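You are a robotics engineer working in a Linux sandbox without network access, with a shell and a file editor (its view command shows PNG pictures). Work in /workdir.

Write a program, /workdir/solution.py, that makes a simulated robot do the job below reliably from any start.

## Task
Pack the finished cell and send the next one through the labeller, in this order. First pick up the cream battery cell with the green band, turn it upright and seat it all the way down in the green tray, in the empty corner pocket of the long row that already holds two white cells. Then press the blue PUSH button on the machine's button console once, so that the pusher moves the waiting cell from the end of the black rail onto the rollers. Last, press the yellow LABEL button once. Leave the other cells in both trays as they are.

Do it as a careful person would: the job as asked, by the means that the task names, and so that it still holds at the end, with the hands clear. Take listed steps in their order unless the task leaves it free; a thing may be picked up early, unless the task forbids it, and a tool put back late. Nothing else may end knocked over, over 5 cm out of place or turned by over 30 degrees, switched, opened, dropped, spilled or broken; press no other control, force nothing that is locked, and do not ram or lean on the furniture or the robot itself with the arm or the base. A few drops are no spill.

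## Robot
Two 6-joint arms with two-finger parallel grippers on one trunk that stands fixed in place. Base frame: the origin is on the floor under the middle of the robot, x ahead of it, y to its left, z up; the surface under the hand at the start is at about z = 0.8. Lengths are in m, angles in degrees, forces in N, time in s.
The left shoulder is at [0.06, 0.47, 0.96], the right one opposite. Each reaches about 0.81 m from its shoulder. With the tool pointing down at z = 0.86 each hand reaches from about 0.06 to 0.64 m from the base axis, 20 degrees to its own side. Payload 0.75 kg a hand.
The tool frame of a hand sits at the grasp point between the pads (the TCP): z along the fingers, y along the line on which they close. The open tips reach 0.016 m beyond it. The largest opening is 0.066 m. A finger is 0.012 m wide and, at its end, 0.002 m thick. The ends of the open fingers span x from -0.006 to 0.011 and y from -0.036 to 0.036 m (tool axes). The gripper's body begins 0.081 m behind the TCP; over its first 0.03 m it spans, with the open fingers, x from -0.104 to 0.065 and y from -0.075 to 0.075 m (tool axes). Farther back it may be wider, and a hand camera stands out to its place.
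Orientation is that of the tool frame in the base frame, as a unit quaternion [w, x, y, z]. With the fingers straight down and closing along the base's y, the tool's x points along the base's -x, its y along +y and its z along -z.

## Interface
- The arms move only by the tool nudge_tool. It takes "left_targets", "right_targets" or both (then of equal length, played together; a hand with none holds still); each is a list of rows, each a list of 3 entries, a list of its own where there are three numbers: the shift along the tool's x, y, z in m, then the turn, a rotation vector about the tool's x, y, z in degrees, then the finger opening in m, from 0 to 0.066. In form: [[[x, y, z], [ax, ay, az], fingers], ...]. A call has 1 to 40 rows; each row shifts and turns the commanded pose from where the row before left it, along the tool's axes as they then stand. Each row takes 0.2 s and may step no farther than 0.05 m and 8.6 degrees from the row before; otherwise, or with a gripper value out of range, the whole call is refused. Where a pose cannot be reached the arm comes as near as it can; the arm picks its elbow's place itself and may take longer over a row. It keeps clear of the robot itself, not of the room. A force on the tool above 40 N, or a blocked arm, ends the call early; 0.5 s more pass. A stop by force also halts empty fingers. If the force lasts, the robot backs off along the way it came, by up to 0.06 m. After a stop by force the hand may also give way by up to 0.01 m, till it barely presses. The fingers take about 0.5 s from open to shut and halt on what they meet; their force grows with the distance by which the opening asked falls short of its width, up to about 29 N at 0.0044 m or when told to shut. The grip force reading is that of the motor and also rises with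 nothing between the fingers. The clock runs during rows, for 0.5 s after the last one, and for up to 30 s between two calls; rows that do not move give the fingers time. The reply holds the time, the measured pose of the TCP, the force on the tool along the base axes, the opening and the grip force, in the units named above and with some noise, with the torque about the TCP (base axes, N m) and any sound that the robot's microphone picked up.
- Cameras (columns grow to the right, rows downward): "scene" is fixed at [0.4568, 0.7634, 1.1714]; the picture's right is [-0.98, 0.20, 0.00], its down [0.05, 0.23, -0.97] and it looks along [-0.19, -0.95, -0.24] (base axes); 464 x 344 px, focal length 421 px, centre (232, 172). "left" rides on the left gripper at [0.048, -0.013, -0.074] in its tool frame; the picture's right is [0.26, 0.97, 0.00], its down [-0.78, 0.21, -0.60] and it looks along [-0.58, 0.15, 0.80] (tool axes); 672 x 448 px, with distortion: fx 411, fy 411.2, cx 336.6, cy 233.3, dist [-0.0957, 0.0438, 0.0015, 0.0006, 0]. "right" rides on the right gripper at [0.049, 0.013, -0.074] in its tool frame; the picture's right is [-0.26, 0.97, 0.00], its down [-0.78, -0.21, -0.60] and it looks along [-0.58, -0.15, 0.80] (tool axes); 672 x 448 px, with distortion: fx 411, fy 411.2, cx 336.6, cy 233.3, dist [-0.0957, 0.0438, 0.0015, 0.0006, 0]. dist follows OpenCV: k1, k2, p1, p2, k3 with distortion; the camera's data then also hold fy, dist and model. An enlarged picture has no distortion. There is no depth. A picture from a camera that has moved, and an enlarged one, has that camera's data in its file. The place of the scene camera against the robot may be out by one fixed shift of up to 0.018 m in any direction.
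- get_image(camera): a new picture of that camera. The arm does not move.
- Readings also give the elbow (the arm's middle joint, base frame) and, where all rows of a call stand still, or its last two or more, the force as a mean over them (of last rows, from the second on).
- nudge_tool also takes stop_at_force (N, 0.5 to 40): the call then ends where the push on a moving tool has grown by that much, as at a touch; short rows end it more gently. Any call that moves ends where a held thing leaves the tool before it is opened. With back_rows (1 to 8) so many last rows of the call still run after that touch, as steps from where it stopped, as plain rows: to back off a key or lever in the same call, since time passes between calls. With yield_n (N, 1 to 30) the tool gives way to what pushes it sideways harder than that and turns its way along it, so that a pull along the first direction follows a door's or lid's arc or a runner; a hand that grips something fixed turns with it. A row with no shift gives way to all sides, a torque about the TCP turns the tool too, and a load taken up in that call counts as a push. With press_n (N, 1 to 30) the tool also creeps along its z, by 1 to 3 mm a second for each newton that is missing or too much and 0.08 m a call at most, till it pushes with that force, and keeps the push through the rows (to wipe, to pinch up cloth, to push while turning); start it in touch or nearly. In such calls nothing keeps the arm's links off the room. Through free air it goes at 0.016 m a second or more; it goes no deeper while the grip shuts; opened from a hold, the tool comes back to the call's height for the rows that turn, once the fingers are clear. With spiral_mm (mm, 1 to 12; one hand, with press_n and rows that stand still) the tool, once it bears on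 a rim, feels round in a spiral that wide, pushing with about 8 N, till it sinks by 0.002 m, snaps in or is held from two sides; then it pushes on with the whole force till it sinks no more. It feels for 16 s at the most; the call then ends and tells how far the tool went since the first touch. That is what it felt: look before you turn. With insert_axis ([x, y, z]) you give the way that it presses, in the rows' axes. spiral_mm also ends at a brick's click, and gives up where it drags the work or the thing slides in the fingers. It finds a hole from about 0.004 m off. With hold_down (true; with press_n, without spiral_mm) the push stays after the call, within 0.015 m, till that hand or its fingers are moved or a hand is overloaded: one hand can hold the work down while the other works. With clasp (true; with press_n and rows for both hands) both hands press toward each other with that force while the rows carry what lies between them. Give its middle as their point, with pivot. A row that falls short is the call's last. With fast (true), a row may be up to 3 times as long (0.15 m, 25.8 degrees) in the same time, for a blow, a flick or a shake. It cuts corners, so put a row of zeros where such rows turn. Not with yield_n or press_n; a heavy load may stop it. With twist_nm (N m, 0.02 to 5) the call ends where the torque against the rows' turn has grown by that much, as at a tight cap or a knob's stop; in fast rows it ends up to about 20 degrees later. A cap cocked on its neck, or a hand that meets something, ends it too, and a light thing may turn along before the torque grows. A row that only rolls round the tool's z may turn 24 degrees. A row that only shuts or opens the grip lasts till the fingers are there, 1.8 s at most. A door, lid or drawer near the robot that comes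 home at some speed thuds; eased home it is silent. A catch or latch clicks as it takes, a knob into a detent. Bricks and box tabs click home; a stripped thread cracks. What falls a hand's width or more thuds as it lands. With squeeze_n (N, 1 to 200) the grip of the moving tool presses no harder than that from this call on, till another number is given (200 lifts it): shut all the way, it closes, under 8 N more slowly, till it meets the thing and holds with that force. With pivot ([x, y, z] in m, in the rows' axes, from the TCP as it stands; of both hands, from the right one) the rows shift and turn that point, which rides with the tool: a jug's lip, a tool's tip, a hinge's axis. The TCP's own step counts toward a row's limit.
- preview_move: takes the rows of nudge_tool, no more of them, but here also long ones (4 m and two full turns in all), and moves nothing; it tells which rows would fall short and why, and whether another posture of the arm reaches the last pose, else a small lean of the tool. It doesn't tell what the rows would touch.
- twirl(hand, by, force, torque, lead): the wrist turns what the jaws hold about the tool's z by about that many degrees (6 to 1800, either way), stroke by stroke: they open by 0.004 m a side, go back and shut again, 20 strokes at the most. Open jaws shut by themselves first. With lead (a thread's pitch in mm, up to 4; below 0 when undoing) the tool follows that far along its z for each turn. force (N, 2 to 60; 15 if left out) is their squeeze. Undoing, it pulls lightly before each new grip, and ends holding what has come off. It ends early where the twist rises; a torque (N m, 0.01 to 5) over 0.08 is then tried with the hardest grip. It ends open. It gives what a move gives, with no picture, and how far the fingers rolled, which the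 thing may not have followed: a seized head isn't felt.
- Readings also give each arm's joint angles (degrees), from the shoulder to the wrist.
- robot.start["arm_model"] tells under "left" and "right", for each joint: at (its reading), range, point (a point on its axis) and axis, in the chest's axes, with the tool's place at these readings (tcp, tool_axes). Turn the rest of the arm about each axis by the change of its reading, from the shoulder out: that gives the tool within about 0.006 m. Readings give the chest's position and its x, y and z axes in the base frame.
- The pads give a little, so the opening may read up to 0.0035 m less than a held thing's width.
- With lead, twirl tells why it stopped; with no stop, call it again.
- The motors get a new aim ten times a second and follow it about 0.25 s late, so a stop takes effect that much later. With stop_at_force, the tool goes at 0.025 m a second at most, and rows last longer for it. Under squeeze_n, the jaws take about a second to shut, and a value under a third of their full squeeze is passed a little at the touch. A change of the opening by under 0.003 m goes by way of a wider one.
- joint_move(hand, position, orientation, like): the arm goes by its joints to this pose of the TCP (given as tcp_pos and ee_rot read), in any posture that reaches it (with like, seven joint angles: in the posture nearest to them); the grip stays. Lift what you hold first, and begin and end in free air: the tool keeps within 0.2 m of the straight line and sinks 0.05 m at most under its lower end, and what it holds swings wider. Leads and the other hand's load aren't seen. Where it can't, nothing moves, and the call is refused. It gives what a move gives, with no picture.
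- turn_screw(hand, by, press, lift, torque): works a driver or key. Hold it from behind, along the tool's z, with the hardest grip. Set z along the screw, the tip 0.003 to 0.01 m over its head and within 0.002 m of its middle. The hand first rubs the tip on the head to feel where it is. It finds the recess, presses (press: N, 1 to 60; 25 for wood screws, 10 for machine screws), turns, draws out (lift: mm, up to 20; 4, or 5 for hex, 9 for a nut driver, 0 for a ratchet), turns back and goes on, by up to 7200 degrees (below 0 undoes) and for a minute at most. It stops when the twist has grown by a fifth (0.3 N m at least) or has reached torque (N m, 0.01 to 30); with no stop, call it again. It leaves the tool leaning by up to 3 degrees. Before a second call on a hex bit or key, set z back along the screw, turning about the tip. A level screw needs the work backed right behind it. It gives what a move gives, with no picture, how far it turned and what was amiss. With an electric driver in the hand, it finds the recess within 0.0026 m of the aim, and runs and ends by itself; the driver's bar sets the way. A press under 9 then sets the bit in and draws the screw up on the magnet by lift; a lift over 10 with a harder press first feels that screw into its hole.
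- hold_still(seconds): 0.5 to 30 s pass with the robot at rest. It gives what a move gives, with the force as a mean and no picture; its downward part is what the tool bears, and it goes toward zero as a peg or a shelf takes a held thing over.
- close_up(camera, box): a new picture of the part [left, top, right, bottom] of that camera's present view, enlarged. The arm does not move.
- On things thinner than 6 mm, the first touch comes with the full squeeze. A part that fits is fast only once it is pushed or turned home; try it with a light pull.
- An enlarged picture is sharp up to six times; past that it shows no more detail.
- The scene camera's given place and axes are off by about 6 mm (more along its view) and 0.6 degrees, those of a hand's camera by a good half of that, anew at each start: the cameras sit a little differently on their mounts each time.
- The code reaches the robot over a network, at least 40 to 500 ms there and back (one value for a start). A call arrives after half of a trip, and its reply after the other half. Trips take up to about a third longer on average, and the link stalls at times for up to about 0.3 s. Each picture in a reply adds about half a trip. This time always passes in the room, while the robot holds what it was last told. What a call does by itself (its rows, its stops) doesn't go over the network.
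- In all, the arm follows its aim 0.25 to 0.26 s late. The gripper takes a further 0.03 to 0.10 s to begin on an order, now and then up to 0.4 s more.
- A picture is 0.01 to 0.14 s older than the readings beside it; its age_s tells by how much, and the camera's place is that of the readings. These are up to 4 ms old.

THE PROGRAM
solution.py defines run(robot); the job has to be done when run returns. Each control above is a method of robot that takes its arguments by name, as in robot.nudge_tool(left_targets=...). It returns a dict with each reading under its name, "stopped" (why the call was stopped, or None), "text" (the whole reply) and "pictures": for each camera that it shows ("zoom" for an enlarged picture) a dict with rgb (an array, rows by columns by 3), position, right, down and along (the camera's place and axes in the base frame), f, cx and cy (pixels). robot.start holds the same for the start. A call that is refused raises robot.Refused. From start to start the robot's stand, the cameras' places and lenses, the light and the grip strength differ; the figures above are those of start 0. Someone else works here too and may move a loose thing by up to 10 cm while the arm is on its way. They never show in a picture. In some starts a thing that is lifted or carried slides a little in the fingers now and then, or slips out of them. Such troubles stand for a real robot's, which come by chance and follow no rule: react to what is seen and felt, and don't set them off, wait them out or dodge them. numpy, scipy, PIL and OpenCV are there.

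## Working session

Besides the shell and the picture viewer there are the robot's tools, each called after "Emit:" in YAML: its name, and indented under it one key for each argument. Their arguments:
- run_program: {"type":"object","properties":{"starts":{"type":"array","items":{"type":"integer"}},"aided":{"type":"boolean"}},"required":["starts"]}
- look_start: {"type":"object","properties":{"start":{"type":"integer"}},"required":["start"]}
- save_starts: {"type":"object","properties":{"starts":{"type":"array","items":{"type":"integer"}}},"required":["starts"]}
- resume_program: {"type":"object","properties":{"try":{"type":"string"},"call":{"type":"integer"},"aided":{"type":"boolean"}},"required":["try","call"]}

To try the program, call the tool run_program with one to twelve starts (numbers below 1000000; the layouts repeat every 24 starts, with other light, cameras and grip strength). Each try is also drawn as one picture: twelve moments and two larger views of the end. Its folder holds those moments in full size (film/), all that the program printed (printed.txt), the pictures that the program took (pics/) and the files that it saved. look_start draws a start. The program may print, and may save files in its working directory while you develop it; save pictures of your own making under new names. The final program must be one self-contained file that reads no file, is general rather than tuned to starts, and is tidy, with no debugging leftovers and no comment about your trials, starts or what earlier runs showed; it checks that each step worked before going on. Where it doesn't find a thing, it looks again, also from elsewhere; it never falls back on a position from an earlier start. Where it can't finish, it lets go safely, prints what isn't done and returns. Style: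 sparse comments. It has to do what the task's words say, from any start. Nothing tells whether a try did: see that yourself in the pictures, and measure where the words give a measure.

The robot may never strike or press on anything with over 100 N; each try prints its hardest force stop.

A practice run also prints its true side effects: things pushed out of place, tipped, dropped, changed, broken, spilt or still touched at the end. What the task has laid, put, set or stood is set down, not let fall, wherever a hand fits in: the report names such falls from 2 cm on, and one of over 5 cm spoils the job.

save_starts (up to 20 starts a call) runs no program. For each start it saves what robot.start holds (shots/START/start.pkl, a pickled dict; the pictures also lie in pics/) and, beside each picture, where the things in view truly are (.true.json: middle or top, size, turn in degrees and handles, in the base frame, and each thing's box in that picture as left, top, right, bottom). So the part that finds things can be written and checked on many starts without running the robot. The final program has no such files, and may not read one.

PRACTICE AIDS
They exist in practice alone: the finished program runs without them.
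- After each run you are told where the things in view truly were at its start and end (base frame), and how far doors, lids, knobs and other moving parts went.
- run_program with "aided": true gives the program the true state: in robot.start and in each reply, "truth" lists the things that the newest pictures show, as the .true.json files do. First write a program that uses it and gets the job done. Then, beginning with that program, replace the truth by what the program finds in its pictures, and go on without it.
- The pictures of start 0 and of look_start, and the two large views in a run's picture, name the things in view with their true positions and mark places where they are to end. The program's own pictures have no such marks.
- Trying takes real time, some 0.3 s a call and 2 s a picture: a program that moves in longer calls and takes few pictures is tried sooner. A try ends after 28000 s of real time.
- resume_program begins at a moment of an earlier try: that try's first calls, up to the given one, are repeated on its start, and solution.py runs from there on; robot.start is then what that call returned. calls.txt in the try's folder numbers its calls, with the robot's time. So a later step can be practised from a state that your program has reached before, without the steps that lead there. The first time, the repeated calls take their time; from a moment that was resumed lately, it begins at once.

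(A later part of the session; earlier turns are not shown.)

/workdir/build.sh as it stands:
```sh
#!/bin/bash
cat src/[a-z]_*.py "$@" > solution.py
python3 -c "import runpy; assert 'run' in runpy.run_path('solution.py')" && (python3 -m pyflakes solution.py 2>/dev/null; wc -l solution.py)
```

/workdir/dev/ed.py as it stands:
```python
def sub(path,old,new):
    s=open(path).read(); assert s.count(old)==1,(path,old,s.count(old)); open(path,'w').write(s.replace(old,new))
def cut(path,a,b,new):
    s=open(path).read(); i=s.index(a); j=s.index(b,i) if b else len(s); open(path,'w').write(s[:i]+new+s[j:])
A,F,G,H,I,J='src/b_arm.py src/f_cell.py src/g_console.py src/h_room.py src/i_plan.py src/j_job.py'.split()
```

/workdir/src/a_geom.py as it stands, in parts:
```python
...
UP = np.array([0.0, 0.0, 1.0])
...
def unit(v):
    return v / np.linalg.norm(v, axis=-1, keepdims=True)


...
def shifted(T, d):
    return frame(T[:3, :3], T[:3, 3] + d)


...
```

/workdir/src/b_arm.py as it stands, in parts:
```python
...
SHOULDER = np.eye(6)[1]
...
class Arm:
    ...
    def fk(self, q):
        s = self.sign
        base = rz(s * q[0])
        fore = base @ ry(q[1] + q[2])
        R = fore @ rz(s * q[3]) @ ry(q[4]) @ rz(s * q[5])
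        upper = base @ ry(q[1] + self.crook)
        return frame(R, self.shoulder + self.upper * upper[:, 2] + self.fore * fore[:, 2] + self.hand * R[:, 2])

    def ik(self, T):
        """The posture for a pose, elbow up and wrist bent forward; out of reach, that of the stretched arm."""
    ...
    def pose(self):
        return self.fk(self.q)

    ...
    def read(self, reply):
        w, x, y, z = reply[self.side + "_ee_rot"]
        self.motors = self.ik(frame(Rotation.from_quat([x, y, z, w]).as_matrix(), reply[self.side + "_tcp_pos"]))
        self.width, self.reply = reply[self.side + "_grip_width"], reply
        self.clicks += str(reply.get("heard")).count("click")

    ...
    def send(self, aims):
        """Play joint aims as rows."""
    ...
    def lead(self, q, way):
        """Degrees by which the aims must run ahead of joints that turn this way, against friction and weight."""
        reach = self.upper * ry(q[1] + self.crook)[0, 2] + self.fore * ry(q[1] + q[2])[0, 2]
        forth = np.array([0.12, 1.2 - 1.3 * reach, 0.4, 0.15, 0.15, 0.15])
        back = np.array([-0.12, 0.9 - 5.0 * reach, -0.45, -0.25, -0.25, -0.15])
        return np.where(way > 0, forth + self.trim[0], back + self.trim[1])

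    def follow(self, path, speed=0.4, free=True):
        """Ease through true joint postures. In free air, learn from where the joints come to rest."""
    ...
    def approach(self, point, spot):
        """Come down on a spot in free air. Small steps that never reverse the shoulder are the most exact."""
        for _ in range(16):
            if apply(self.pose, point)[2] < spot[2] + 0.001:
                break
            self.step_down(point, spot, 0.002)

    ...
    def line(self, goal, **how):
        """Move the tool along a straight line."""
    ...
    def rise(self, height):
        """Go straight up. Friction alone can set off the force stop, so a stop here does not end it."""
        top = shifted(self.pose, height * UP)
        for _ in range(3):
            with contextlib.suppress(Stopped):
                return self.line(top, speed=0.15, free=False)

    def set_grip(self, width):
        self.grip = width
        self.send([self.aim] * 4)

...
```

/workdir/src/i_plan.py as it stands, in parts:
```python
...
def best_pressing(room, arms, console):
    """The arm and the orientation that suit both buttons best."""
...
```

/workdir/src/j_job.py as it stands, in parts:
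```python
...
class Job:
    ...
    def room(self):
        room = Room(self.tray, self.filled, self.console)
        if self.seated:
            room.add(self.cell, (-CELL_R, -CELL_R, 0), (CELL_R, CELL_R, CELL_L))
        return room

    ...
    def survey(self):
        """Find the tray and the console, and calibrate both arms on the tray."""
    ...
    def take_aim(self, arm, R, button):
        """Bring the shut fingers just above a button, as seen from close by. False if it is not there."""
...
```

Emit:
run_program:
  starts: [0,1,9,2]
  aided: true

```text
start 0: the program ran to its end; ended at 1382 s after 557 calls; force stops 30, the hardest at 40 N; side effects: none; picture: runs/025_start0/film.png
truly, at the start (base frame, m): labelled cell middle [0.38, 0.195, 0.811], turned 0.0 degrees; green finished tray pocket two top [0.371, 0.067, 0.803], turned 180.0 degrees; blue push button middle [0.517, 0.031, 0.857], slid to -0.0 (shut 0.0, open 0.003); yellow label button middle [0.517, -0.009, 0.857], slid to -0.0 (shut 0.0, open 0.003); stock cell middle [0.371, -0.047, 0.838], turned -90.0 degrees; stock cell middle [0.371, -0.009, 0.838], turned -90.0 degrees; stock cell middle [0.409, -0.047, 0.838], turned -90.0 degrees; green finished tray middle [0.39, 0.01, 0.813], turned 180.0 degrees; red emergency stop middle [0.517, -0.142, 0.877], slid to 0.0 (shut 0.0, open 0.006); black reset button middle [0.517, -0.089, 0.857], slid to -0.0 (shut 0.0, open 0.003); green cycle button middle [0.517, -0.049, 0.857], slid to -0.0 (shut 0.0, open 0.003); white feed button middle [0.517, 0.071, 0.857], slid to -0.0 (shut 0.0, open 0.003); new cell middle [0.519, 0.153, 0.838], turned -61.0 degrees; new cell middle [0.519, 0.191, 0.838], turned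 -99.0 degrees; red main switch middle [0.571, -0.142, 0.862], turned to 90.0 degrees (shut 0.0, open 90.0); new cell middle [0.519, 0.229, 0.838], turned 94.0 degrees
truly, at the end (base frame, m): labelled cell middle [0.38, 0.195, 0.811], turned 0.0 degrees; green finished tray pocket two top [0.371, 0.067, 0.803], turned 180.0 degrees; blue push button middle [0.517, 0.031, 0.857], slid to -0.0 (shut 0.0, open 0.003); yellow label button middle [0.517, -0.009, 0.857], slid to -0.0 (shut 0.0, open 0.003); white feed button middle [0.517, 0.071, 0.857], slid to -0.0 (shut 0.0, open 0.003); green cycle button middle [0.517, -0.049, 0.857], slid to -0.0 (shut 0.0, open 0.003); black reset button middle [0.517, -0.089, 0.857], slid to -0.0 (shut 0.0, open 0.003); new cell middle [0.519, 0.153, 0.838], turned -61.0 degrees; purple returned cell middle [0.557, 0.153, 0.838], turned -20.0 degrees; stock cell middle [0.409, -0.047, 0.838], turned -90.0 degrees; green finished tray middle [0.39, 0.01, 0.813], turned 180.0 degrees; stock cell middle [0.371, -0.009, 0.838], turned -90.0 degrees; new cell middle [0.519, 0.191, 0.838], turned -99.0 degrees; blue returned cell middle [0.557, 0.191, 0.838], turned -70.0 degrees; stock cell middle [0.371, -0.047, 0.838], turned -90.0 degrees; red main switch middle [0.571, -0.142, 0.862], turned to 90.0 degrees (shut 0.0, open 90.0)
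truly, parts that move: blue push button slides from 0 (shut) to 3 (open) mm: -0 at the start, -0 to 3 on the way, -0 at the end; yellow label button slides from 0 (shut) to 3 (open) mm: -0 at the start, -0 to -0 on the way, -0 at the end; red emergency stop slides from 0 (shut) to 6 (open) mm: 0 at the start, 0 to 0 on the way, 0 at the end; black reset button slides from 0 (shut) to 3 (open) mm: -0 at the start, -0 to -0 on the way, -0 at the end; green cycle button slides from 0 (shut) to 3 (open) mm: -0 at the start, -0 to -0 on the way, -0 at the end; white feed button slides from 0 (shut) to 3 (open) mm: -0 at the start, -0 to -0 on the way, -0 at the end; red main switch turns from 0 (shut) to 90 (open) degrees: 90 at the start, 90 to 90 on the way, 90 at the end; red tester probe slides from 0 (shut) to 13 (open) mm: 0 at the start, 0 to 0 on the way, 0 at the end
left [ 40.  39.  73.  19.  36. -33.]
(2, 0.7, 0.84, 0) 1111111S11S1111S1S21111112S1s1S1111111111 [ 0.1 -0.  -0.7 -5.4 12.5] [-2.3 -5.6]
(2, 1.0, 0.6, 0) 1111112111221S1S11S111111111S11S1111S1S211S [ 0.3  0.2 -0.6 -5.1  9.7] [-2.9 -5.4]
(2, 0.8, 0.7, 1) 1112S1111S111S1s11111s111S1111S112S1S1s1S11S [ 0.3  0.7 -1.2 -5.2 12.8] [-3.9 -5.5]
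(3, 1.5, 0.7, 0) 11111111111S2111111111111111111111S11 [ 0.2  0.6 -1.  -5.3 12.4] [-3.8 -5.6]
(2, 0.85, 0.5, 0) 1111112111111111111s111112221211111 [-0.2  0.  -1.  -5.1  9.2] [-2.5 -5.5]
release 6

start 1: the program ran to its end; ended at 1340 s after 562 calls; force stops 35, the hardest at 40 N; side effects: none; picture: runs/025_start1/film.png
truly, at the start (base frame, m): labelled cell middle [0.38, 0.145, 0.811], turned 0.0 degrees; green finished tray pocket two top [0.371, 0.017, 0.803], turned -180.0 degrees; blue push button middle [0.517, -0.019, 0.857], slid to -0.0 (shut 0.0, open 0.003); yellow label button middle [0.517, -0.059, 0.857], slid to -0.0 (shut 0.0, open 0.003); stock cell middle [0.371, -0.097, 0.838], turned -90.0 degrees; stock cell middle [0.409, -0.097, 0.838], turned -90.0 degrees; stock cell middle [0.371, -0.059, 0.838], turned -90.0 degrees; red emergency stop middle [0.517, -0.192, 0.877], slid to 0.0 (shut 0.0, open 0.006); green finished tray middle [0.39, -0.04, 0.813], turned -180.0 degrees; black reset button middle [0.517, -0.139, 0.857], slid to -0.0 (shut 0.0, open 0.003); green cycle button middle [0.517, -0.099, 0.857], slid to -0.0 (shut 0.0, open 0.003); red main switch middle [0.571, -0.192, 0.862], turned to 90.0 degrees (shut 0.0, open 90.0); white feed button middle [0.517, 0.021, 0.857], slid to -0.0 (shut 0.0, open 0.003); new cell middle [0.519, 0.103, 0.838], turned -61.0 degrees; new cell middle [0.519, 0.141, 0.838], turned -99.0 degrees; new cell middle [0.519, 0.179, 0.838], turned 94.0 degrees
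truly, at the end (base frame, m): labelled cell middle [0.38, 0.145, 0.811], turned 0.0 degrees; green finished tray pocket two top [0.371, 0.017, 0.803], turned -180.0 degrees; blue push button middle [0.517, -0.019, 0.857], slid to -0.0 (shut 0.0, open 0.003); yellow label button middle [0.517, -0.059, 0.857], slid to -0.0 (shut 0.0, open 0.003); white feed button middle [0.517, 0.021, 0.857], slid to -0.0 (shut 0.0, open 0.003); green cycle button middle [0.517, -0.099, 0.857], slid to -0.0 (shut 0.0, open 0.003); black reset button middle [0.517, -0.139, 0.857], slid to -0.0 (shut 0.0, open 0.003); new cell middle [0.519, 0.103, 0.838], turned -61.0 degrees; purple returned cell middle [0.557, 0.103, 0.838], turned -20.0 degrees; stock cell middle [0.409, -0.097, 0.838], turned -90.0 degrees; green finished tray middle [0.39, -0.04, 0.813], turned -180.0 degrees; stock cell middle [0.371, -0.059, 0.838], turned -90.0 degrees; red emergency stop middle [0.517, -0.192, 0.877], slid to 0.0 (shut 0.0, open 0.006); new cell middle [0.519, 0.141, 0.838], turned -99.0 degrees; stock cell middle [0.371, -0.097, 0.838], turned -90.0 degrees; blue returned cell middle [0.557, 0.141, 0.838], turned -70.0 degrees
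truly, parts that move: blue push button slides from 0 (shut) to 3 (open) mm: -0 at the start, -0 to 3 on the way, -0 at the end; yellow label button slides from 0 (shut) to 3 (open) mm: -0 at the start, -0 to -0 on the way, -0 at the end; red emergency stop slides from 0 (shut) to 6 (open) mm: 0 at the start, 0 to 0 on the way, 0 at the end; black reset button slides from 0 (shut) to 3 (open) mm: -0 at the start, -0 to -0 on the way, -0 at the end; green cycle button slides from 0 (shut) to 3 (open) mm: -0 at the start, -0 to -0 on the way, -0 at the end; red main switch turns from 0 (shut) to 90 (open) degrees: 90 at the start, 90 to 90 on the way, 90 at the end; white feed button slides from 0 (shut) to 3 (open) mm: -0 at the start, -0 to -0 on the way, -0 at the end; red tester probe slides from 0 (shut) to 13 (open) mm: 0 at the start, 0 to 0 on the way, 0 at the end
right [ 48.  44.  63. -15.  41.  26.]
(2, 0.7, 0.84, 0) 1S111S11S1111S111S11S111S111S1S1111S111111111 [-0.2  1.1 -0.1 -0.3 14.5] [-1.8 -0.5]
(2, 1.0, 0.6, 0) 11S1S1S11111111S111111111S11S1111S1111S111S1 [-0.5  0.8  0.1 -0.2 12. ] [-1.1 -0.5]
(2, 0.8, 0.7, 1) 11S111111111111111111111111111S1S1111S1 [ 0.   1.4 -0.2 -0.2 13.8] [-1.4 -0.5]
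(3, 1.5, 0.7, 0) 1111S1S11111111111111111111S111S11S111S11 [-0.5 -0.2  0.3 -0.2 12.8] [-0.6 -0.4]
(2, 0.85, 0.5, 0) 1S11111S1111111S1S1S11121121S111111111111 [-0.1  0.9  0.3 -0.2 10.5] [-0.8 -0.5]
release 0

start 9: the program ran to its end; ended at 1216 s after 561 calls; force stops 35, the hardest at 40 N; side effects: none; picture: runs/025_start9/film.png
truly, at the start (base frame, m): labelled cell middle [0.38, 0.145, 0.811], turned 0.0 degrees; green finished tray pocket two top [0.371, 0.017, 0.803], turned -180.0 degrees; blue push button middle [0.517, -0.019, 0.857], slid to -0.0 (shut 0.0, open 0.003); yellow label button middle [0.517, -0.059, 0.857], slid to -0.0 (shut 0.0, open 0.003); stock cell middle [0.371, -0.097, 0.838], turned -90.0 degrees; stock cell middle [0.371, -0.059, 0.838], turned -90.0 degrees; stock cell middle [0.409, -0.097, 0.838], turned -90.0 degrees; green finished tray middle [0.39, -0.04, 0.813], turned -180.0 degrees; red emergency stop middle [0.517, -0.192, 0.877], slid to 0.0 (shut 0.0, open 0.006); green cycle button middle [0.517, -0.099, 0.857], slid to -0.0 (shut 0.0, open 0.003); black reset button middle [0.517, -0.139, 0.857], slid to -0.0 (shut 0.0, open 0.003); white feed button middle [0.517, 0.021, 0.857], slid to -0.0 (shut 0.0, open 0.003); new cell middle [0.519, 0.141, 0.838], turned -99.0 degrees; new cell middle [0.519, 0.103, 0.838], turned -61.0 degrees; new cell middle [0.519, 0.179, 0.838], turned 94.0 degrees; red main switch middle [0.571, -0.192, 0.862], turned to 90.0 degrees (shut 0.0, open 90.0)
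truly, at the end (base frame, m): labelled cell middle [0.38, 0.145, 0.811], turned 0.0 degrees; green finished tray pocket two top [0.371, 0.017, 0.803], turned -180.0 degrees; blue push button middle [0.517, -0.019, 0.857], slid to -0.0 (shut 0.0, open 0.003); yellow label button middle [0.517, -0.059, 0.857], slid to -0.0 (shut 0.0, open 0.003); white feed button middle [0.517, 0.021, 0.857], slid to -0.0 (shut 0.0, open 0.003); green cycle button middle [0.517, -0.099, 0.857], slid to -0.0 (shut 0.0, open 0.003); new cell middle [0.519, 0.103, 0.838], turned -61.0 degrees; purple returned cell middle [0.557, 0.103, 0.838], turned -20.0 degrees; stock cell middle [0.409, -0.097, 0.838], turned -90.0 degrees; green finished tray middle [0.39, -0.04, 0.813], turned -180.0 degrees; stock cell middle [0.371, -0.059, 0.838], turned -90.0 degrees; new cell middle [0.519, 0.141, 0.838], turned -99.0 degrees; red emergency stop middle [0.517, -0.192, 0.877], slid to 0.0 (shut 0.0, open 0.006); stock cell middle [0.371, -0.097, 0.838], turned -90.0 degrees; blue returned cell middle [0.557, 0.141, 0.838], turned -70.0 degrees; red main switch middle [0.571, -0.192, 0.862], turned to 90.0 degrees (shut 0.0, open 90.0)
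truly, parts that move: blue push button slides from 0 (shut) to 3 (open) mm: -0 at the start, -0 to 3 on the way, -0 at the end; yellow label button slides from 0 (shut) to 3 (open) mm: -0 at the start, -0 to -0 on the way, -0 at the end; red emergency stop slides from 0 (shut) to 6 (open) mm: 0 at the start, 0 to 0 on the way, 0 at the end; green cycle button slides from 0 (shut) to 3 (open) mm: -0 at the start, -0 to -0 on the way, -0 at the end; black reset button slides from 0 (shut) to 3 (open) mm: -0 at the start, -0 to -0 on the way, -0 at the end; white feed button slides from 0 (shut) to 3 (open) mm: -0 at the start, -0 to -0 on the way, -0 at the end; red main switch turns from 0 (shut) to 90 (open) degrees: 90 at the start, 90 to 90 on the way, 90 at the end; red tester probe slides from 0 (shut) to 13 (open) mm: 0 at the start, 0 to 0 on the way, 0 at the end
right [ 50.  45.  62. -24.  44.  42.]
(2, 0.7, 0.84, 0) 111111111S11S1S11S1111S111S1111S111S1S111111 [-0.1  0.8  0.2 -0.9 14.7] [-1.4 -1.2]
(2, 1.0, 0.6, 0) 111S11S11S11S11111111111S111S1111S11S111111 [-0.2  1.1  0.2 -0.9 12.1] [-2.2 -1.1]
(2, 0.8, 0.7, 1) 1S11S11111111111S11111S1S111S1111S1S111S1S111 [-0.3  1.2  0.1 -0.7 14. ] [-1.8 -1.2]
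(3, 1.5, 0.7, 0) 1111111111111S11111111S111S1211S11S21111 [-0.7  1.1  0.3 -0.8 13.4] [-1.1 -1.1]
(2, 0.85, 0.5, 0) 12111112111S1111S1111111111S1111111111 [ 0.1  1.6  0.2 -0.8 11. ] [-1.7 -1.1]
release 0

start 2: the program ran to its end; ended at 1224 s after 561 calls; force stops 29, the hardest at 40 N; side effects: none; picture: runs/025_start2/film.png
truly, at the start (base frame, m): labelled cell middle [0.38, 0.095, 0.811], turned 0.0 degrees; green finished tray pocket two top [0.371, -0.033, 0.803], turned -180.0 degrees; blue push button middle [0.517, -0.069, 0.857], slid to -0.0 (shut 0.0, open 0.003); yellow label button middle [0.517, -0.109, 0.857], slid to -0.0 (shut 0.0, open 0.003); stock cell middle [0.371, -0.147, 0.838], turned -90.0 degrees; red emergency stop middle [0.517, -0.242, 0.877], slid to 0.0 (shut 0.0, open 0.006); stock cell middle [0.409, -0.147, 0.838], turned -90.0 degrees; stock cell middle [0.371, -0.109, 0.838], turned -90.0 degrees; black reset button middle [0.517, -0.189, 0.857], slid to -0.0 (shut 0.0, open 0.003); green cycle button middle [0.517, -0.149, 0.857], slid to -0.0 (shut 0.0, open 0.003); green finished tray middle [0.39, -0.09, 0.813], turned -180.0 degrees; red main switch middle [0.571, -0.242, 0.862], turned to 90.0 degrees (shut 0.0, open 90.0); white feed button middle [0.517, -0.029, 0.857], slid to -0.0 (shut 0.0, open 0.003); new cell middle [0.519, 0.091, 0.838], turned -99.0 degrees; new cell middle [0.519, 0.129, 0.838], turned 94.0 degrees; new cell middle [0.519, 0.053, 0.838], turned -61.0 degrees
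truly, at the end (base frame, m): labelled cell middle [0.38, 0.095, 0.811], turned 0.0 degrees; green finished tray pocket two top [0.371, -0.033, 0.803], turned -180.0 degrees; blue push button middle [0.517, -0.069, 0.857], slid to -0.0 (shut 0.0, open 0.003); yellow label button middle [0.517, -0.109, 0.857], slid to -0.0 (shut 0.0, open 0.003); white feed button middle [0.517, -0.029, 0.857], slid to -0.0 (shut 0.0, open 0.003); green cycle button middle [0.517, -0.149, 0.857], slid to -0.0 (shut 0.0, open 0.003); black reset button middle [0.517, -0.189, 0.857], slid to -0.0 (shut 0.0, open 0.003); new cell middle [0.519, 0.053, 0.838], turned -61.0 degrees; purple returned cell middle [0.557, 0.053, 0.838], turned -20.0 degrees; stock cell middle [0.409, -0.147, 0.838], turned -90.0 degrees; green finished tray middle [0.39, -0.09, 0.813], turned -180.0 degrees; stock cell middle [0.371, -0.109, 0.838], turned -90.0 degrees; new cell middle [0.519, 0.091, 0.838], turned -99.0 degrees; blue returned cell middle [0.557, 0.091, 0.838], turned -70.0 degrees; red emergency stop middle [0.517, -0.242, 0.877], slid to 0.0 (shut 0.0, open 0.006); stock cell middle [0.371, -0.147, 0.838], turned -90.0 degrees
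truly, parts that move: blue push button slides from 0 (shut) to 3 (open) mm: -0 at the start, -0 to 3 on the way, -0 at the end; yellow label button slides from 0 (shut) to 3 (open) mm: -0 at the start, -0 to -0 on the way, -0 at the end; red emergency stop slides from 0 (shut) to 6 (open) mm: 0 at the start, 0 to 0 on the way, 0 at the end; black reset button slides from 0 (shut) to 3 (open) mm: -0 at the start, -0 to -0 on the way, -0 at the end; green cycle button slides from 0 (shut) to 3 (open) mm: -0 at the start, -0 to -0 on the way, -0 at the end; red main switch turns from 0 (shut) to 90 (open) degrees: 90 at the start, 90 to 90 on the way, 90 at the end; white feed button slides from 0 (shut) to 3 (open) mm: -0 at the start, -0 to -0 on the way, -0 at the end
right [41. 44. 59. -0. 57.  2.]
(2, 0.7, 0.84, 0) 111S11111111S11111111111111S1111S111111 [-0.2  0.2 -0.1 -2.2 14.9] [-1.6 -2.4]
(2, 1.0, 0.6, 0) 12S111111S11111S111S1111S1111S1111111S1111S [-0.2  1.1  0.  -2.1 13.6] [-1.7 -2.3]
(2, 0.8, 0.7, 1) 111S111S1111S1111111111S1111S11111111111 [-0.3  0.5 -0.4 -2.1 15.1] [-2.8 -2.3]
(3, 1.5, 0.7, 0) 1111S1S1S111S1S1111S1S1S111S11111111111111S11S [-0.2  0.3 -0.2 -2.  13.4] [-2.2 -2.3]
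(2, 0.85, 0.5, 0) 1212111111111111111111111111111S1111 [-0.2  0.8 -0.4 -2.  11.2] [-1.9 -2.3]
release 10
```

```bash
cd /workdir && cat > dev/exp10.py <<'EOF'

def run(robot):
    job=Job(robot); job.survey()
    arm,R=best_pressing(job.room(),job.arms,job.console); arm.set_grip(0.0)
    job.take_aim(arm,R,0); o=unit((arm.pose[:3,3]-arm.shoulder)*[1,1,0]); t=np.cross(UP,o); ready=arm.pose.copy()
    for name,d in [('air',.02*UP),('centre',.001*o),('console',job.console[:3,:3]@[-.02,-.02,-.008]),('out5',.006*o),('in4',-.003*o),('side5',.001*o+.005*t)]:
        T=shifted(ready,d); s=''
        try:
            arm.rise(.025); arm.line(shifted(T,.02*UP),speed=.2); arm.approach(np.zeros(3),T[:3,3])
            m=arm.motors; a0=arm.aim; a1=np.where([0,1,1,0,1,0],m+arm.lead(m,np.ones(6)),a0)
            for i in range(1,41):
                c=arm.clicks
                if i<=28: arm.send([a1+SHOULDER*(0.3+0.05*i)])
                else: arm.read(robot.hold_still(seconds=1))
                s+=' %d'%(np.array(arm.reply[arm.side+'_force'])@o)+'*'*(arm.clicks-c)+'|'*(i==28)
        except Stopped: s+=' S'
        print(name,s,'z',round(1000*(arm.pose-T)[2,3],1))
    arm.rise(.04)
EOF
./build.sh dev/exp10.py
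```

```text
1363 solution.py
```

Emit:
run_program:
  starts: [2]
  aided: true

```text
start 2: the program ran to its end; ended at 485 s after 346 calls; force stops 0; side effects: none; picture: runs/026_start2/film.png
truly, at the start (base frame, m): labelled cell middle [0.38, 0.095, 0.811], turned 0.0 degrees; green finished tray pocket two top [0.371, -0.033, 0.803], turned -180.0 degrees; blue push button middle [0.517, -0.069, 0.857], slid to -0.0 (shut 0.0, open 0.003); yellow label button middle [0.517, -0.109, 0.857], slid to -0.0 (shut 0.0, open 0.003); stock cell middle [0.371, -0.147, 0.838], turned -90.0 degrees; red emergency stop middle [0.517, -0.242, 0.877], slid to 0.0 (shut 0.0, open 0.006); stock cell middle [0.409, -0.147, 0.838], turned -90.0 degrees; stock cell middle [0.371, -0.109, 0.838], turned -90.0 degrees; black reset button middle [0.517, -0.189, 0.857], slid to -0.0 (shut 0.0, open 0.003); green cycle button middle [0.517, -0.149, 0.857], slid to -0.0 (shut 0.0, open 0.003); green finished tray middle [0.39, -0.09, 0.813], turned -180.0 degrees; red main switch middle [0.571, -0.242, 0.862], turned to 90.0 degrees (shut 0.0, open 90.0); white feed button middle [0.517, -0.029, 0.857], slid to -0.0 (shut 0.0, open 0.003); new cell middle [0.519, 0.091, 0.838], turned -99.0 degrees; new cell middle [0.519, 0.129, 0.838], turned 94.0 degrees; new cell middle [0.519, 0.053, 0.838], turned -61.0 degrees
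truly, at the end (base frame, m): labelled cell middle [0.38, 0.095, 0.811], turned 0.0 degrees; green finished tray pocket two top [0.371, -0.033, 0.803], turned -180.0 degrees; blue push button middle [0.517, -0.069, 0.857], slid to -0.0 (shut 0.0, open 0.003); yellow label button middle [0.517, -0.109, 0.857], slid to -0.0 (shut 0.0, open 0.003); white feed button middle [0.517, -0.029, 0.857], slid to -0.0 (shut 0.0, open 0.003); green cycle button middle [0.517, -0.149, 0.857], slid to -0.0 (shut 0.0, open 0.003); new cell middle [0.519, 0.053, 0.838], turned -61.0 degrees; black reset button middle [0.517, -0.189, 0.857], slid to -0.0 (shut 0.0, open 0.003); purple returned cell middle [0.557, 0.053, 0.838], turned -20.0 degrees; stock cell middle [0.409, -0.147, 0.838], turned -90.0 degrees; green finished tray middle [0.39, -0.09, 0.813], turned -180.0 degrees; stock cell middle [0.371, -0.109, 0.838], turned -90.0 degrees; new cell middle [0.519, 0.091, 0.838], turned -99.0 degrees; blue returned cell middle [0.557, 0.091, 0.838], turned -70.0 degrees; red emergency stop middle [0.517, -0.242, 0.877], slid to 0.0 (shut 0.0, open 0.006); stock cell middle [0.371, -0.147, 0.838], turned -90.0 degrees
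truly, parts that move: blue push button slides from 0 (shut) to 3 (open) mm: -0 at the start, -0 to 3 on the way, -0 at the end; yellow label button slides from 0 (shut) to 3 (open) mm: -0 at the start, -0 to -0 on the way, -0 at the end; red emergency stop slides from 0 (shut) to 6 (open) mm: 0 at the start, 0 to 0 on the way, 0 at the end; black reset button slides from 0 (shut) to 3 (open) mm: -0 at the start, -0 to -0 on the way, -0 at the end; green cycle button slides from 0 (shut) to 3 (open) mm: -0 at the start, -0 to -0 on the way, -0 at the end; red main switch turns from 0 (shut) to 90 (open) degrees: 90 at the start, 90 to 90 on the way, 90 at the end; white feed button slides from 0 (shut) to 3 (open) mm: -0 at the start, -0 to -0 on the way, -0 at the end
air  4 -9 -7 -1 -2 -16 -16 0 0 -9 -3 -1 -8 -13 3 1 6 -4 1 1 -22 -7 -6 -2 -19 -11 -8 -7| -6 -7 -7 -6 -6 -6 -5 -5 -6 -5 -5 -4 z -23.7
centre  -12 0 0 -8 -12* -9 -9 -5 -5 -24 -15 -16 3 2 3 15 -2 -1 12 12 -16 -11 -7 -8 -22 -13 -18 -17| -16 -15 -14 -13 -13 -12 -12 -8 6 5 5 4 z -6.6
console  -15 -17 -17 -5 -5 -4 -16 -4 -4 -2 -17 -14 -13 -13 -13 -11 -12 0 0 0 -19 -19 -17 -17 -1 0 0 -1| -1 -3 -3 -3 -3 -4 -5 -5 -6 -5 -7 -6 z -4.4
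out5  -4 3 5 1 3 5 -23** -25 -22 -2 1 0 0 0 0 1 -25 -23 -2 -3 4 4 3 2 -21 -19 0 0| -1 -1 -1 -2 -3 -2 -3 -2 -4 -4 -4 -4 z -6.7
in4  -2 -6 5 -1 -23 -19 -2 0* 0 -2 -3 0 10 9 7 8 0 -12 6 6 7 7 6 -21 -15 -9 -7 -8| -7 -6 -7 -5 -5 -5 -5 -4 -5 -5 -4 -5 z -6.7
side5  2 1 -6 -23 -13 0* 0 0 0 1 1 3 2 12 -3 -4 1 -6 -4 0 -21 -17 -16 -20 -1 -1 6 5| 5 2 1 1 0 0 0 -1 -1 -1 -1 -1 z -6.6
```

```bash
cd /workdir && cat > dev/exp9.py <<'EOF'

def run(robot):
    job=Job(robot); job.survey()
    arm,R=best_pressing(job.room(),job.arms,job.console); arm.set_grip(0.0)
    SS=np.array([[0,2.2,.6,0,1.0,0],[0,0,3,0,-2,0],[0,0,2.2,0,0.1,0],[0,0,3.6,0,-3.6,0]])
    V=[(2,.7,.9,0),(2,.5,1,1),(5,.5,1,1),(2,.5,1,2),(5,.5,1,2),(2,.5,1,3),(5,.5,1,3)]
    job.take_aim(arm,R,0); o=unit((arm.pose[:3,3]-arm.shoulder)*[1,1,0]); touch=shifted(arm.pose,.002*o-.004*UP); qc=arm.ik(touch)
    print(arm.side,qc.round(),[(1000*np.array([o,UP])@(arm.fk(qc+s)-touch)[:3,3]).round() for s in SS]); arm.rise(.02)
    S=['']*len(V); D=[[] for v in V]
    for k in range(20*len(V)):
        v=k%len(V); n,lam,mu,w=V[v]; s=SS[w]; q0=qc-lam*s
        try: arm.follow([q0-.3*s-1.0*SHOULDER],speed=.3,free=False); arm.follow([q0],speed=.15)
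        except Stopped: S[v]+='s'; arm.rise(.02); continue
        m=qc+mu*s-arm.offsets; a0=arm.aim-0.3*SHOULDER*(w>0); a1=np.where(s!=0,m+arm.lead(m,np.sign(s)),a0)
        d0=(arm.pose-arm.fk(q0))[:3,3]; c=arm.clicks; t=''
        try: arm.send([a0+(a1-a0)*(i+1)/n for i in range(n)])
        except Stopped: t='S'
        d=(arm.pose-touch)[:3,3]; D[v].append((1000*d0@o,1000*d0[2],1000*d@o,1000*d[2],np.linalg.norm(arm.reply[arm.side+'_force'])))
        S[v]+=str(arm.clicks-c)+t; c=arm.clicks
        try: arm.send([arm.motors-4.5*SHOULDER])
        except Stopped: S[v]+='x'; arm.rise(.02)
        S[v]+='r'*(arm.clicks-c)
    for v,t,d in zip(V,S,D): print(v,t,np.median(d,0).round(1),np.min(d,0)[2:4].round(1))
    arm.rise(.04)
EOF
./build.sh dev/exp9.py
```

```text
1369 solution.py
```

Emit:
run_program:
  starts: [0,1,2]
  aided: true

```text
start 0: the program ran to its end; ended at 1185 s after 595 calls; force stops 18, the hardest at 40 N; side effects: none; picture: runs/027_start0/film.png
truly, at the start (base frame, m): labelled cell middle [0.38, 0.195, 0.811], turned 0.0 degrees; green finished tray pocket two top [0.371, 0.067, 0.803], turned 180.0 degrees; blue push button middle [0.517, 0.031, 0.857], slid to -0.0 (shut 0.0, open 0.003); yellow label button middle [0.517, -0.009, 0.857], slid to -0.0 (shut 0.0, open 0.003); stock cell middle [0.371, -0.047, 0.838], turned -90.0 degrees; stock cell middle [0.371, -0.009, 0.838], turned -90.0 degrees; stock cell middle [0.409, -0.047, 0.838], turned -90.0 degrees; green finished tray middle [0.39, 0.01, 0.813], turned 180.0 degrees; red emergency stop middle [0.517, -0.142, 0.877], slid to 0.0 (shut 0.0, open 0.006); black reset button middle [0.517, -0.089, 0.857], slid to -0.0 (shut 0.0, open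 0.003); green cycle button middle [0.517, -0.049, 0.857], slid to -0.0 (shut 0.0, open 0.003); white feed button middle [0.517, 0.071, 0.857], slid to -0.0 (shut 0.0, open 0.003); new cell middle [0.519, 0.153, 0.838], turned -61.0 degrees; new cell middle [0.519, 0.191, 0.838], turned -99.0 degrees; red main switch middle [0.571, -0.142, 0.862], turned to 90.0 degrees (shut 0.0, open 90.0); new cell middle [0.519, 0.229, 0.838], turned 94.0 degrees
truly, at the end (base frame, m): labelled cell middle [0.38, 0.195, 0.811], turned 0.0 degrees; green finished tray pocket two top [0.371, 0.067, 0.803], turned 180.0 degrees; blue push button middle [0.517, 0.031, 0.857], slid to -0.0 (shut 0.0, open 0.003); yellow label button middle [0.517, -0.009, 0.857], slid to -0.0 (shut 0.0, open 0.003); white feed button middle [0.517, 0.071, 0.857], slid to -0.0 (shut 0.0, open 0.003); green cycle button middle [0.517, -0.049, 0.857], slid to -0.0 (shut 0.0, open 0.003); black reset button middle [0.517, -0.089, 0.857], slid to -0.0 (shut 0.0, open 0.003); new cell middle [0.519, 0.153, 0.838], turned -61.0 degrees; purple returned cell middle [0.557, 0.153, 0.838], turned -20.0 degrees; stock cell middle [0.409, -0.047, 0.838], turned -90.0 degrees; green finished tray middle [0.39, 0.01, 0.813], turned 180.0 degrees; stock cell middle [0.371, -0.009, 0.838], turned -90.0 degrees; new cell middle [0.519, 0.191, 0.838], turned -99.0 degrees; red emergency stop middle [0.517, -0.142, 0.877], slid to 0.0 (shut 0.0, open 0.006); blue returned cell middle [0.557, 0.191, 0.838], turned -70.0 degrees; stock cell middle [0.371, -0.047, 0.838], turned -90.0 degrees
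truly, parts that move: blue push button slides from 0 (shut) to 3 (open) mm: -0 at the start, -0 to 3 on the way, -0 at the end; yellow label button slides from 0 (shut) to 3 (open) mm: -0 at the start, -0 to -0 on the way, -0 at the end; red emergency stop slides from 0 (shut) to 6 (open) mm: 0 at the start, 0 to 0 on the way, 0 at the end; black reset button slides from 0 (shut) to 3 (open) mm: -0 at the start, -0 to -0 on the way, -0 at the end; green cycle button slides from 0 (shut) to 3 (open) mm: -0 at the start, -0 to -0 on the way, -0 at the end; white feed button slides from 0 (shut) to 3 (open) mm: -0 at the start, -0 to -0 on the way, -0 at the end; red main switch turns from 0 (shut) to 90 (open) degrees: 90 at the start, 90 to 90 on the way, 90 at the end; red tester probe slides from 0 (shut) to 13 (open) mm: 0 at the start, 0 to 0 on the way, 0 at the end
left [ 40.  39.  73.  19.  37. -33.] [array([-10., -29.]), array([ -9., -17.]), array([-11., -15.]), array([ -8., -18.])]
(2, 0.7, 0.9, 0) 1111S1S1S1111111S1S1S2S111S1 [ 0.7  0.6 -0.1 -3.7 11.8] [-1.6 -4.2]
(2, 0.5, 1, 1) 1111111x1111111111111 [-0.1  1.2 -1.7 -3.6 22.9] [-2.9 -3.8]
(5, 0.5, 1, 1) 11111111111111111111 [ 0.1  0.7 -1.8 -3.5 25.1] [-3.  -3.7]
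(2, 0.5, 1, 2) 12S1111S1111S11111S11S212 [ 0.2  0.3 -5.2 -3.8 18.6] [-10.1  -9.1]
(5, 0.5, 1, 2) 211112121S212S01S211221 [ 0.2  1.2 -4.1 -3.4 20.7] [-8.6 -8.8]
(2, 0.5, 1, 3) 1S1111111111111111111 [ 0.8  1.8 -1.  -3.7 20.2] [-2.2 -4.1]
(5, 0.5, 1, 3) 11211111111111111111 [ 0.7  1.6 -0.4 -3.7 22.1] [-2.2 -4. ]

start 1: the program ran to its end; ended at 1111 s after 596 calls; force stops 12, the hardest at 40 N; side effects: none; picture: runs/027_start1/film.png
truly, at the start (base frame, m): labelled cell middle [0.38, 0.145, 0.811], turned 0.0 degrees; green finished tray pocket two top [0.371, 0.017, 0.803], turned -180.0 degrees; blue push button middle [0.517, -0.019, 0.857], slid to -0.0 (shut 0.0, open 0.003); yellow label button middle [0.517, -0.059, 0.857], slid to -0.0 (shut 0.0, open 0.003); stock cell middle [0.371, -0.097, 0.838], turned -90.0 degrees; stock cell middle [0.409, -0.097, 0.838], turned -90.0 degrees; stock cell middle [0.371, -0.059, 0.838], turned -90.0 degrees; red emergency stop middle [0.517, -0.192, 0.877], slid to 0.0 (shut 0.0, open 0.006); green finished tray middle [0.39, -0.04, 0.813], turned -180.0 degrees; black reset button middle [0.517, -0.139, 0.857], slid to -0.0 (shut 0.0, open 0.003); green cycle button middle [0.517, -0.099, 0.857], slid to -0.0 (shut 0.0, open 0.003); red main switch middle [0.571, -0.192, 0.862], turned to 90.0 degrees (shut 0.0, open 90.0); white feed button middle [0.517, 0.021, 0.857], slid to -0.0 (shut 0.0, open 0.003); new cell middle [0.519, 0.103, 0.838], turned -61.0 degrees; new cell middle [0.519, 0.141, 0.838], turned -99.0 degrees; new cell middle [0.519, 0.179, 0.838], turned 94.0 degrees
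truly, at the end (base frame, m): labelled cell middle [0.38, 0.145, 0.811], turned 0.0 degrees; green finished tray pocket two top [0.371, 0.017, 0.803], turned -180.0 degrees; blue push button middle [0.517, -0.019, 0.857], slid to -0.0 (shut 0.0, open 0.003); yellow label button middle [0.517, -0.059, 0.857], slid to -0.0 (shut 0.0, open 0.003); white feed button middle [0.517, 0.021, 0.857], slid to -0.0 (shut 0.0, open 0.003); green cycle button middle [0.517, -0.099, 0.857], slid to -0.0 (shut 0.0, open 0.003); black reset button middle [0.517, -0.139, 0.857], slid to -0.0 (shut 0.0, open 0.003); new cell middle [0.519, 0.103, 0.838], turned -61.0 degrees; purple returned cell middle [0.557, 0.103, 0.838], turned -20.0 degrees; stock cell middle [0.409, -0.097, 0.838], turned -90.0 degrees; stock cell middle [0.371, -0.059, 0.838], turned -90.0 degrees; green finished tray middle [0.39, -0.04, 0.813], turned -180.0 degrees; red emergency stop middle [0.517, -0.192, 0.877], slid to 0.0 (shut 0.0, open 0.006); new cell middle [0.519, 0.141, 0.838], turned -99.0 degrees; blue returned cell middle [0.557, 0.141, 0.838], turned -70.0 degrees; stock cell middle [0.371, -0.097, 0.838], turned -90.0 degrees
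truly, parts that move: blue push button slides from 0 (shut) to 3 (open) mm: -0 at the start, -0 to 3 on the way, -0 at the end; yellow label button slides from 0 (shut) to 3 (open) mm: -0 at the start, -0 to -0 on the way, -0 at the end; red emergency stop slides from 0 (shut) to 6 (open) mm: 0 at the start, 0 to 0 on the way, 0 at the end; black reset button slides from 0 (shut) to 3 (open) mm: -0 at the start, -0 to -0 on the way, -0 at the end; green cycle button slides from 0 (shut) to 3 (open) mm: -0 at the start, -0 to -0 on the way, -0 at the end; red main switch turns from 0 (shut) to 90 (open) degrees: 90 at the start, 90 to 90 on the way, 90 at the end; white feed button slides from 0 (shut) to 3 (open) mm: -0 at the start, -0 to -0 on the way, -0 at the end; red tester probe slides from 0 (shut) to 13 (open) mm: 0 at the start, 0 to 0 on the way, 0 at the end
right [ 50.  46.  60. -23.  46.  42.] [array([ -9., -30.]), array([ -7., -17.]), array([-10., -15.]), array([ -6., -19.])]
(2, 0.7, 0.9, 0) 1S11111S11S111S1S11S1S11S111S [-0.1  0.7 -0.2 -1.6 13.4] [-1.4 -1.8]
(2, 0.5, 1, 1) 11111111111111111111 [ 0.2  1.2 -1.3 -1.7 23.6] [-2.2 -1.9]
(5, 0.5, 1, 1) 11111111111121111111 [ 0.1  1.  -0.6 -1.8 24.1] [-1.8 -2.1]
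(2, 0.5, 1, 2) 12111S1S111S21121121112 [-0.2  0.4 -2.7 -1.5 27.6] [-3.8 -1.8]
(5, 0.5, 1, 2) 12112111211121211111 [ 0.3  0.5 -2.7 -1.5 26.8] [-4.1 -1.9]
(2, 0.5, 1, 3) 12111111111121211111 [ 0.2  0.2 -0.5 -1.8 18.6] [-0.9 -2.1]
(5, 0.5, 1, 3) 11111111111111111111 [ 0.   0.7 -0.2 -1.8 20.3] [-0.7 -2. ]

start 2: the program ran to its end; ended at 1000 s after 596 calls; force stops 10, the hardest at 40 N; side effects: none; picture: runs/027_start2/film.png
truly, at the start (base frame, m): labelled cell middle [0.38, 0.095, 0.811], turned 0.0 degrees; green finished tray pocket two top [0.371, -0.033, 0.803], turned -180.0 degrees; blue push button middle [0.517, -0.069, 0.857], slid to -0.0 (shut 0.0, open 0.003); yellow label button middle [0.517, -0.109, 0.857], slid to -0.0 (shut 0.0, open 0.003); stock cell middle [0.371, -0.147, 0.838], turned -90.0 degrees; red emergency stop middle [0.517, -0.242, 0.877], slid to 0.0 (shut 0.0, open 0.006); stock cell middle [0.409, -0.147, 0.838], turned -90.0 degrees; stock cell middle [0.371, -0.109, 0.838], turned -90.0 degrees; black reset button middle [0.517, -0.189, 0.857], slid to -0.0 (shut 0.0, open 0.003); green cycle button middle [0.517, -0.149, 0.857], slid to -0.0 (shut 0.0, open 0.003); green finished tray middle [0.39, -0.09, 0.813], turned -180.0 degrees; red main switch middle [0.571, -0.242, 0.862], turned to 90.0 degrees (shut 0.0, open 90.0); white feed button middle [0.517, -0.029, 0.857], slid to -0.0 (shut 0.0, open 0.003); new cell middle [0.519, 0.091, 0.838], turned -99.0 degrees; new cell middle [0.519, 0.129, 0.838], turned 94.0 degrees; new cell middle [0.519, 0.053, 0.838], turned -61.0 degrees
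truly, at the end (base frame, m): labelled cell middle [0.38, 0.095, 0.811], turned 0.0 degrees; green finished tray pocket two top [0.371, -0.033, 0.803], turned -180.0 degrees; blue push button middle [0.517, -0.069, 0.857], slid to -0.0 (shut 0.0, open 0.003); yellow label button middle [0.517, -0.109, 0.857], slid to -0.0 (shut 0.0, open 0.003); white feed button middle [0.517, -0.029, 0.857], slid to -0.0 (shut 0.0, open 0.003); green cycle button middle [0.517, -0.149, 0.857], slid to -0.0 (shut 0.0, open 0.003); black reset button middle [0.517, -0.189, 0.857], slid to -0.0 (shut 0.0, open 0.003); new cell middle [0.519, 0.053, 0.838], turned -61.0 degrees; purple returned cell middle [0.557, 0.053, 0.838], turned -20.0 degrees; stock cell middle [0.409, -0.147, 0.838], turned -90.0 degrees; new cell middle [0.519, 0.091, 0.838], turned -99.0 degrees; blue returned cell middle [0.557, 0.091, 0.838], turned -70.0 degrees; green finished tray middle [0.39, -0.09, 0.813], turned -180.0 degrees; red emergency stop middle [0.517, -0.242, 0.877], slid to 0.0 (shut 0.0, open 0.006); stock cell middle [0.371, -0.109, 0.838], turned -90.0 degrees; red main switch middle [0.571, -0.242, 0.862], turned to 90.0 degrees (shut 0.0, open 90.0)
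truly, parts that move: blue push button slides from 0 (shut) to 3 (open) mm: -0 at the start, -0 to 3 on the way, -0 at the end; yellow label button slides from 0 (shut) to 3 (open) mm: -0 at the start, -0 to -0 on the way, -0 at the end; red emergency stop slides from 0 (shut) to 6 (open) mm: 0 at the start, 0 to 0 on the way, 0 at the end; black reset button slides from 0 (shut) to 3 (open) mm: -0 at the start, -0 to -0 on the way, -0 at the end; green cycle button slides from 0 (shut) to 3 (open) mm: -0 at the start, -0 to -0 on the way, -0 at the end; red main switch turns from 0 (shut) to 90 (open) degrees: 90 at the start, 90 to 90 on the way, 90 at the end; white feed button slides from 0 (shut) to 3 (open) mm: -0 at the start, -0 to -0 on the way, -0 at the end
right [41. 44. 59. -0. 57.  1.] [array([-10., -28.]), array([ -7., -16.]), array([-10., -14.]), array([ -5., -18.])]
(2, 0.7, 0.9, 0) 11111111111S111111111 [ 0.4  1.7 -0.2 -2.4 15.9] [-1.5 -2.5]
(2, 0.5, 1, 1) 1111S1111S111111111111 [ 0.2  0.8 -0.7 -2.3 24.7] [-1.8 -2.5]
(5, 0.5, 1, 1) 21111111111111211111 [ 0.2  0.3 -0.1 -2.2 25.8] [-1.4 -2.4]
(2, 0.5, 1, 2) 111111111111121S1S11S1S1 [ 0.   0.7 -3.2 -2.2 28.8] [-7.8 -2.4]
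(5, 0.5, 1, 2) 111S2121111S1121221222 [ 0.5  1.2 -3.  -2.2 27.6] [-4.9 -2.4]
(2, 0.5, 1, 3) 1111111111111111S1111 [ 0.1  0.  -0.2 -2.4 21.3] [-1.  -2.6]
(5, 0.5, 1, 3) 11111111111111111111 [ 0.2  0.2  0.2 -2.4 21.8] [-0.5 -2.7]
```

```bash
cd /workdir && python3 - <<'EOF'
exec(open('dev/ed.py').read())
p='dev/exp9.py'
cut(p,"    SS=","    job.take_aim","""    SS=np.array([[0,0,3,0,-2,0],[0,0,3.3,0,-2.8,0],[0,0,4.5,0,-6,0]])
    V=[(2,.5,1,0),(1,.5,.9,1),(2,.9,.9,1),(3,.5,1,1),(2,.5,1,2),(5,.5,1,2)]
""")
sub(p,"0.3*SHOULDER*(w>0)","0.3*SHOULDER")
sub(p,"range(20*len(V))","range(30*len(V))")
EOF
./build.sh dev/exp9.py
```

```text
1369 solution.py
```

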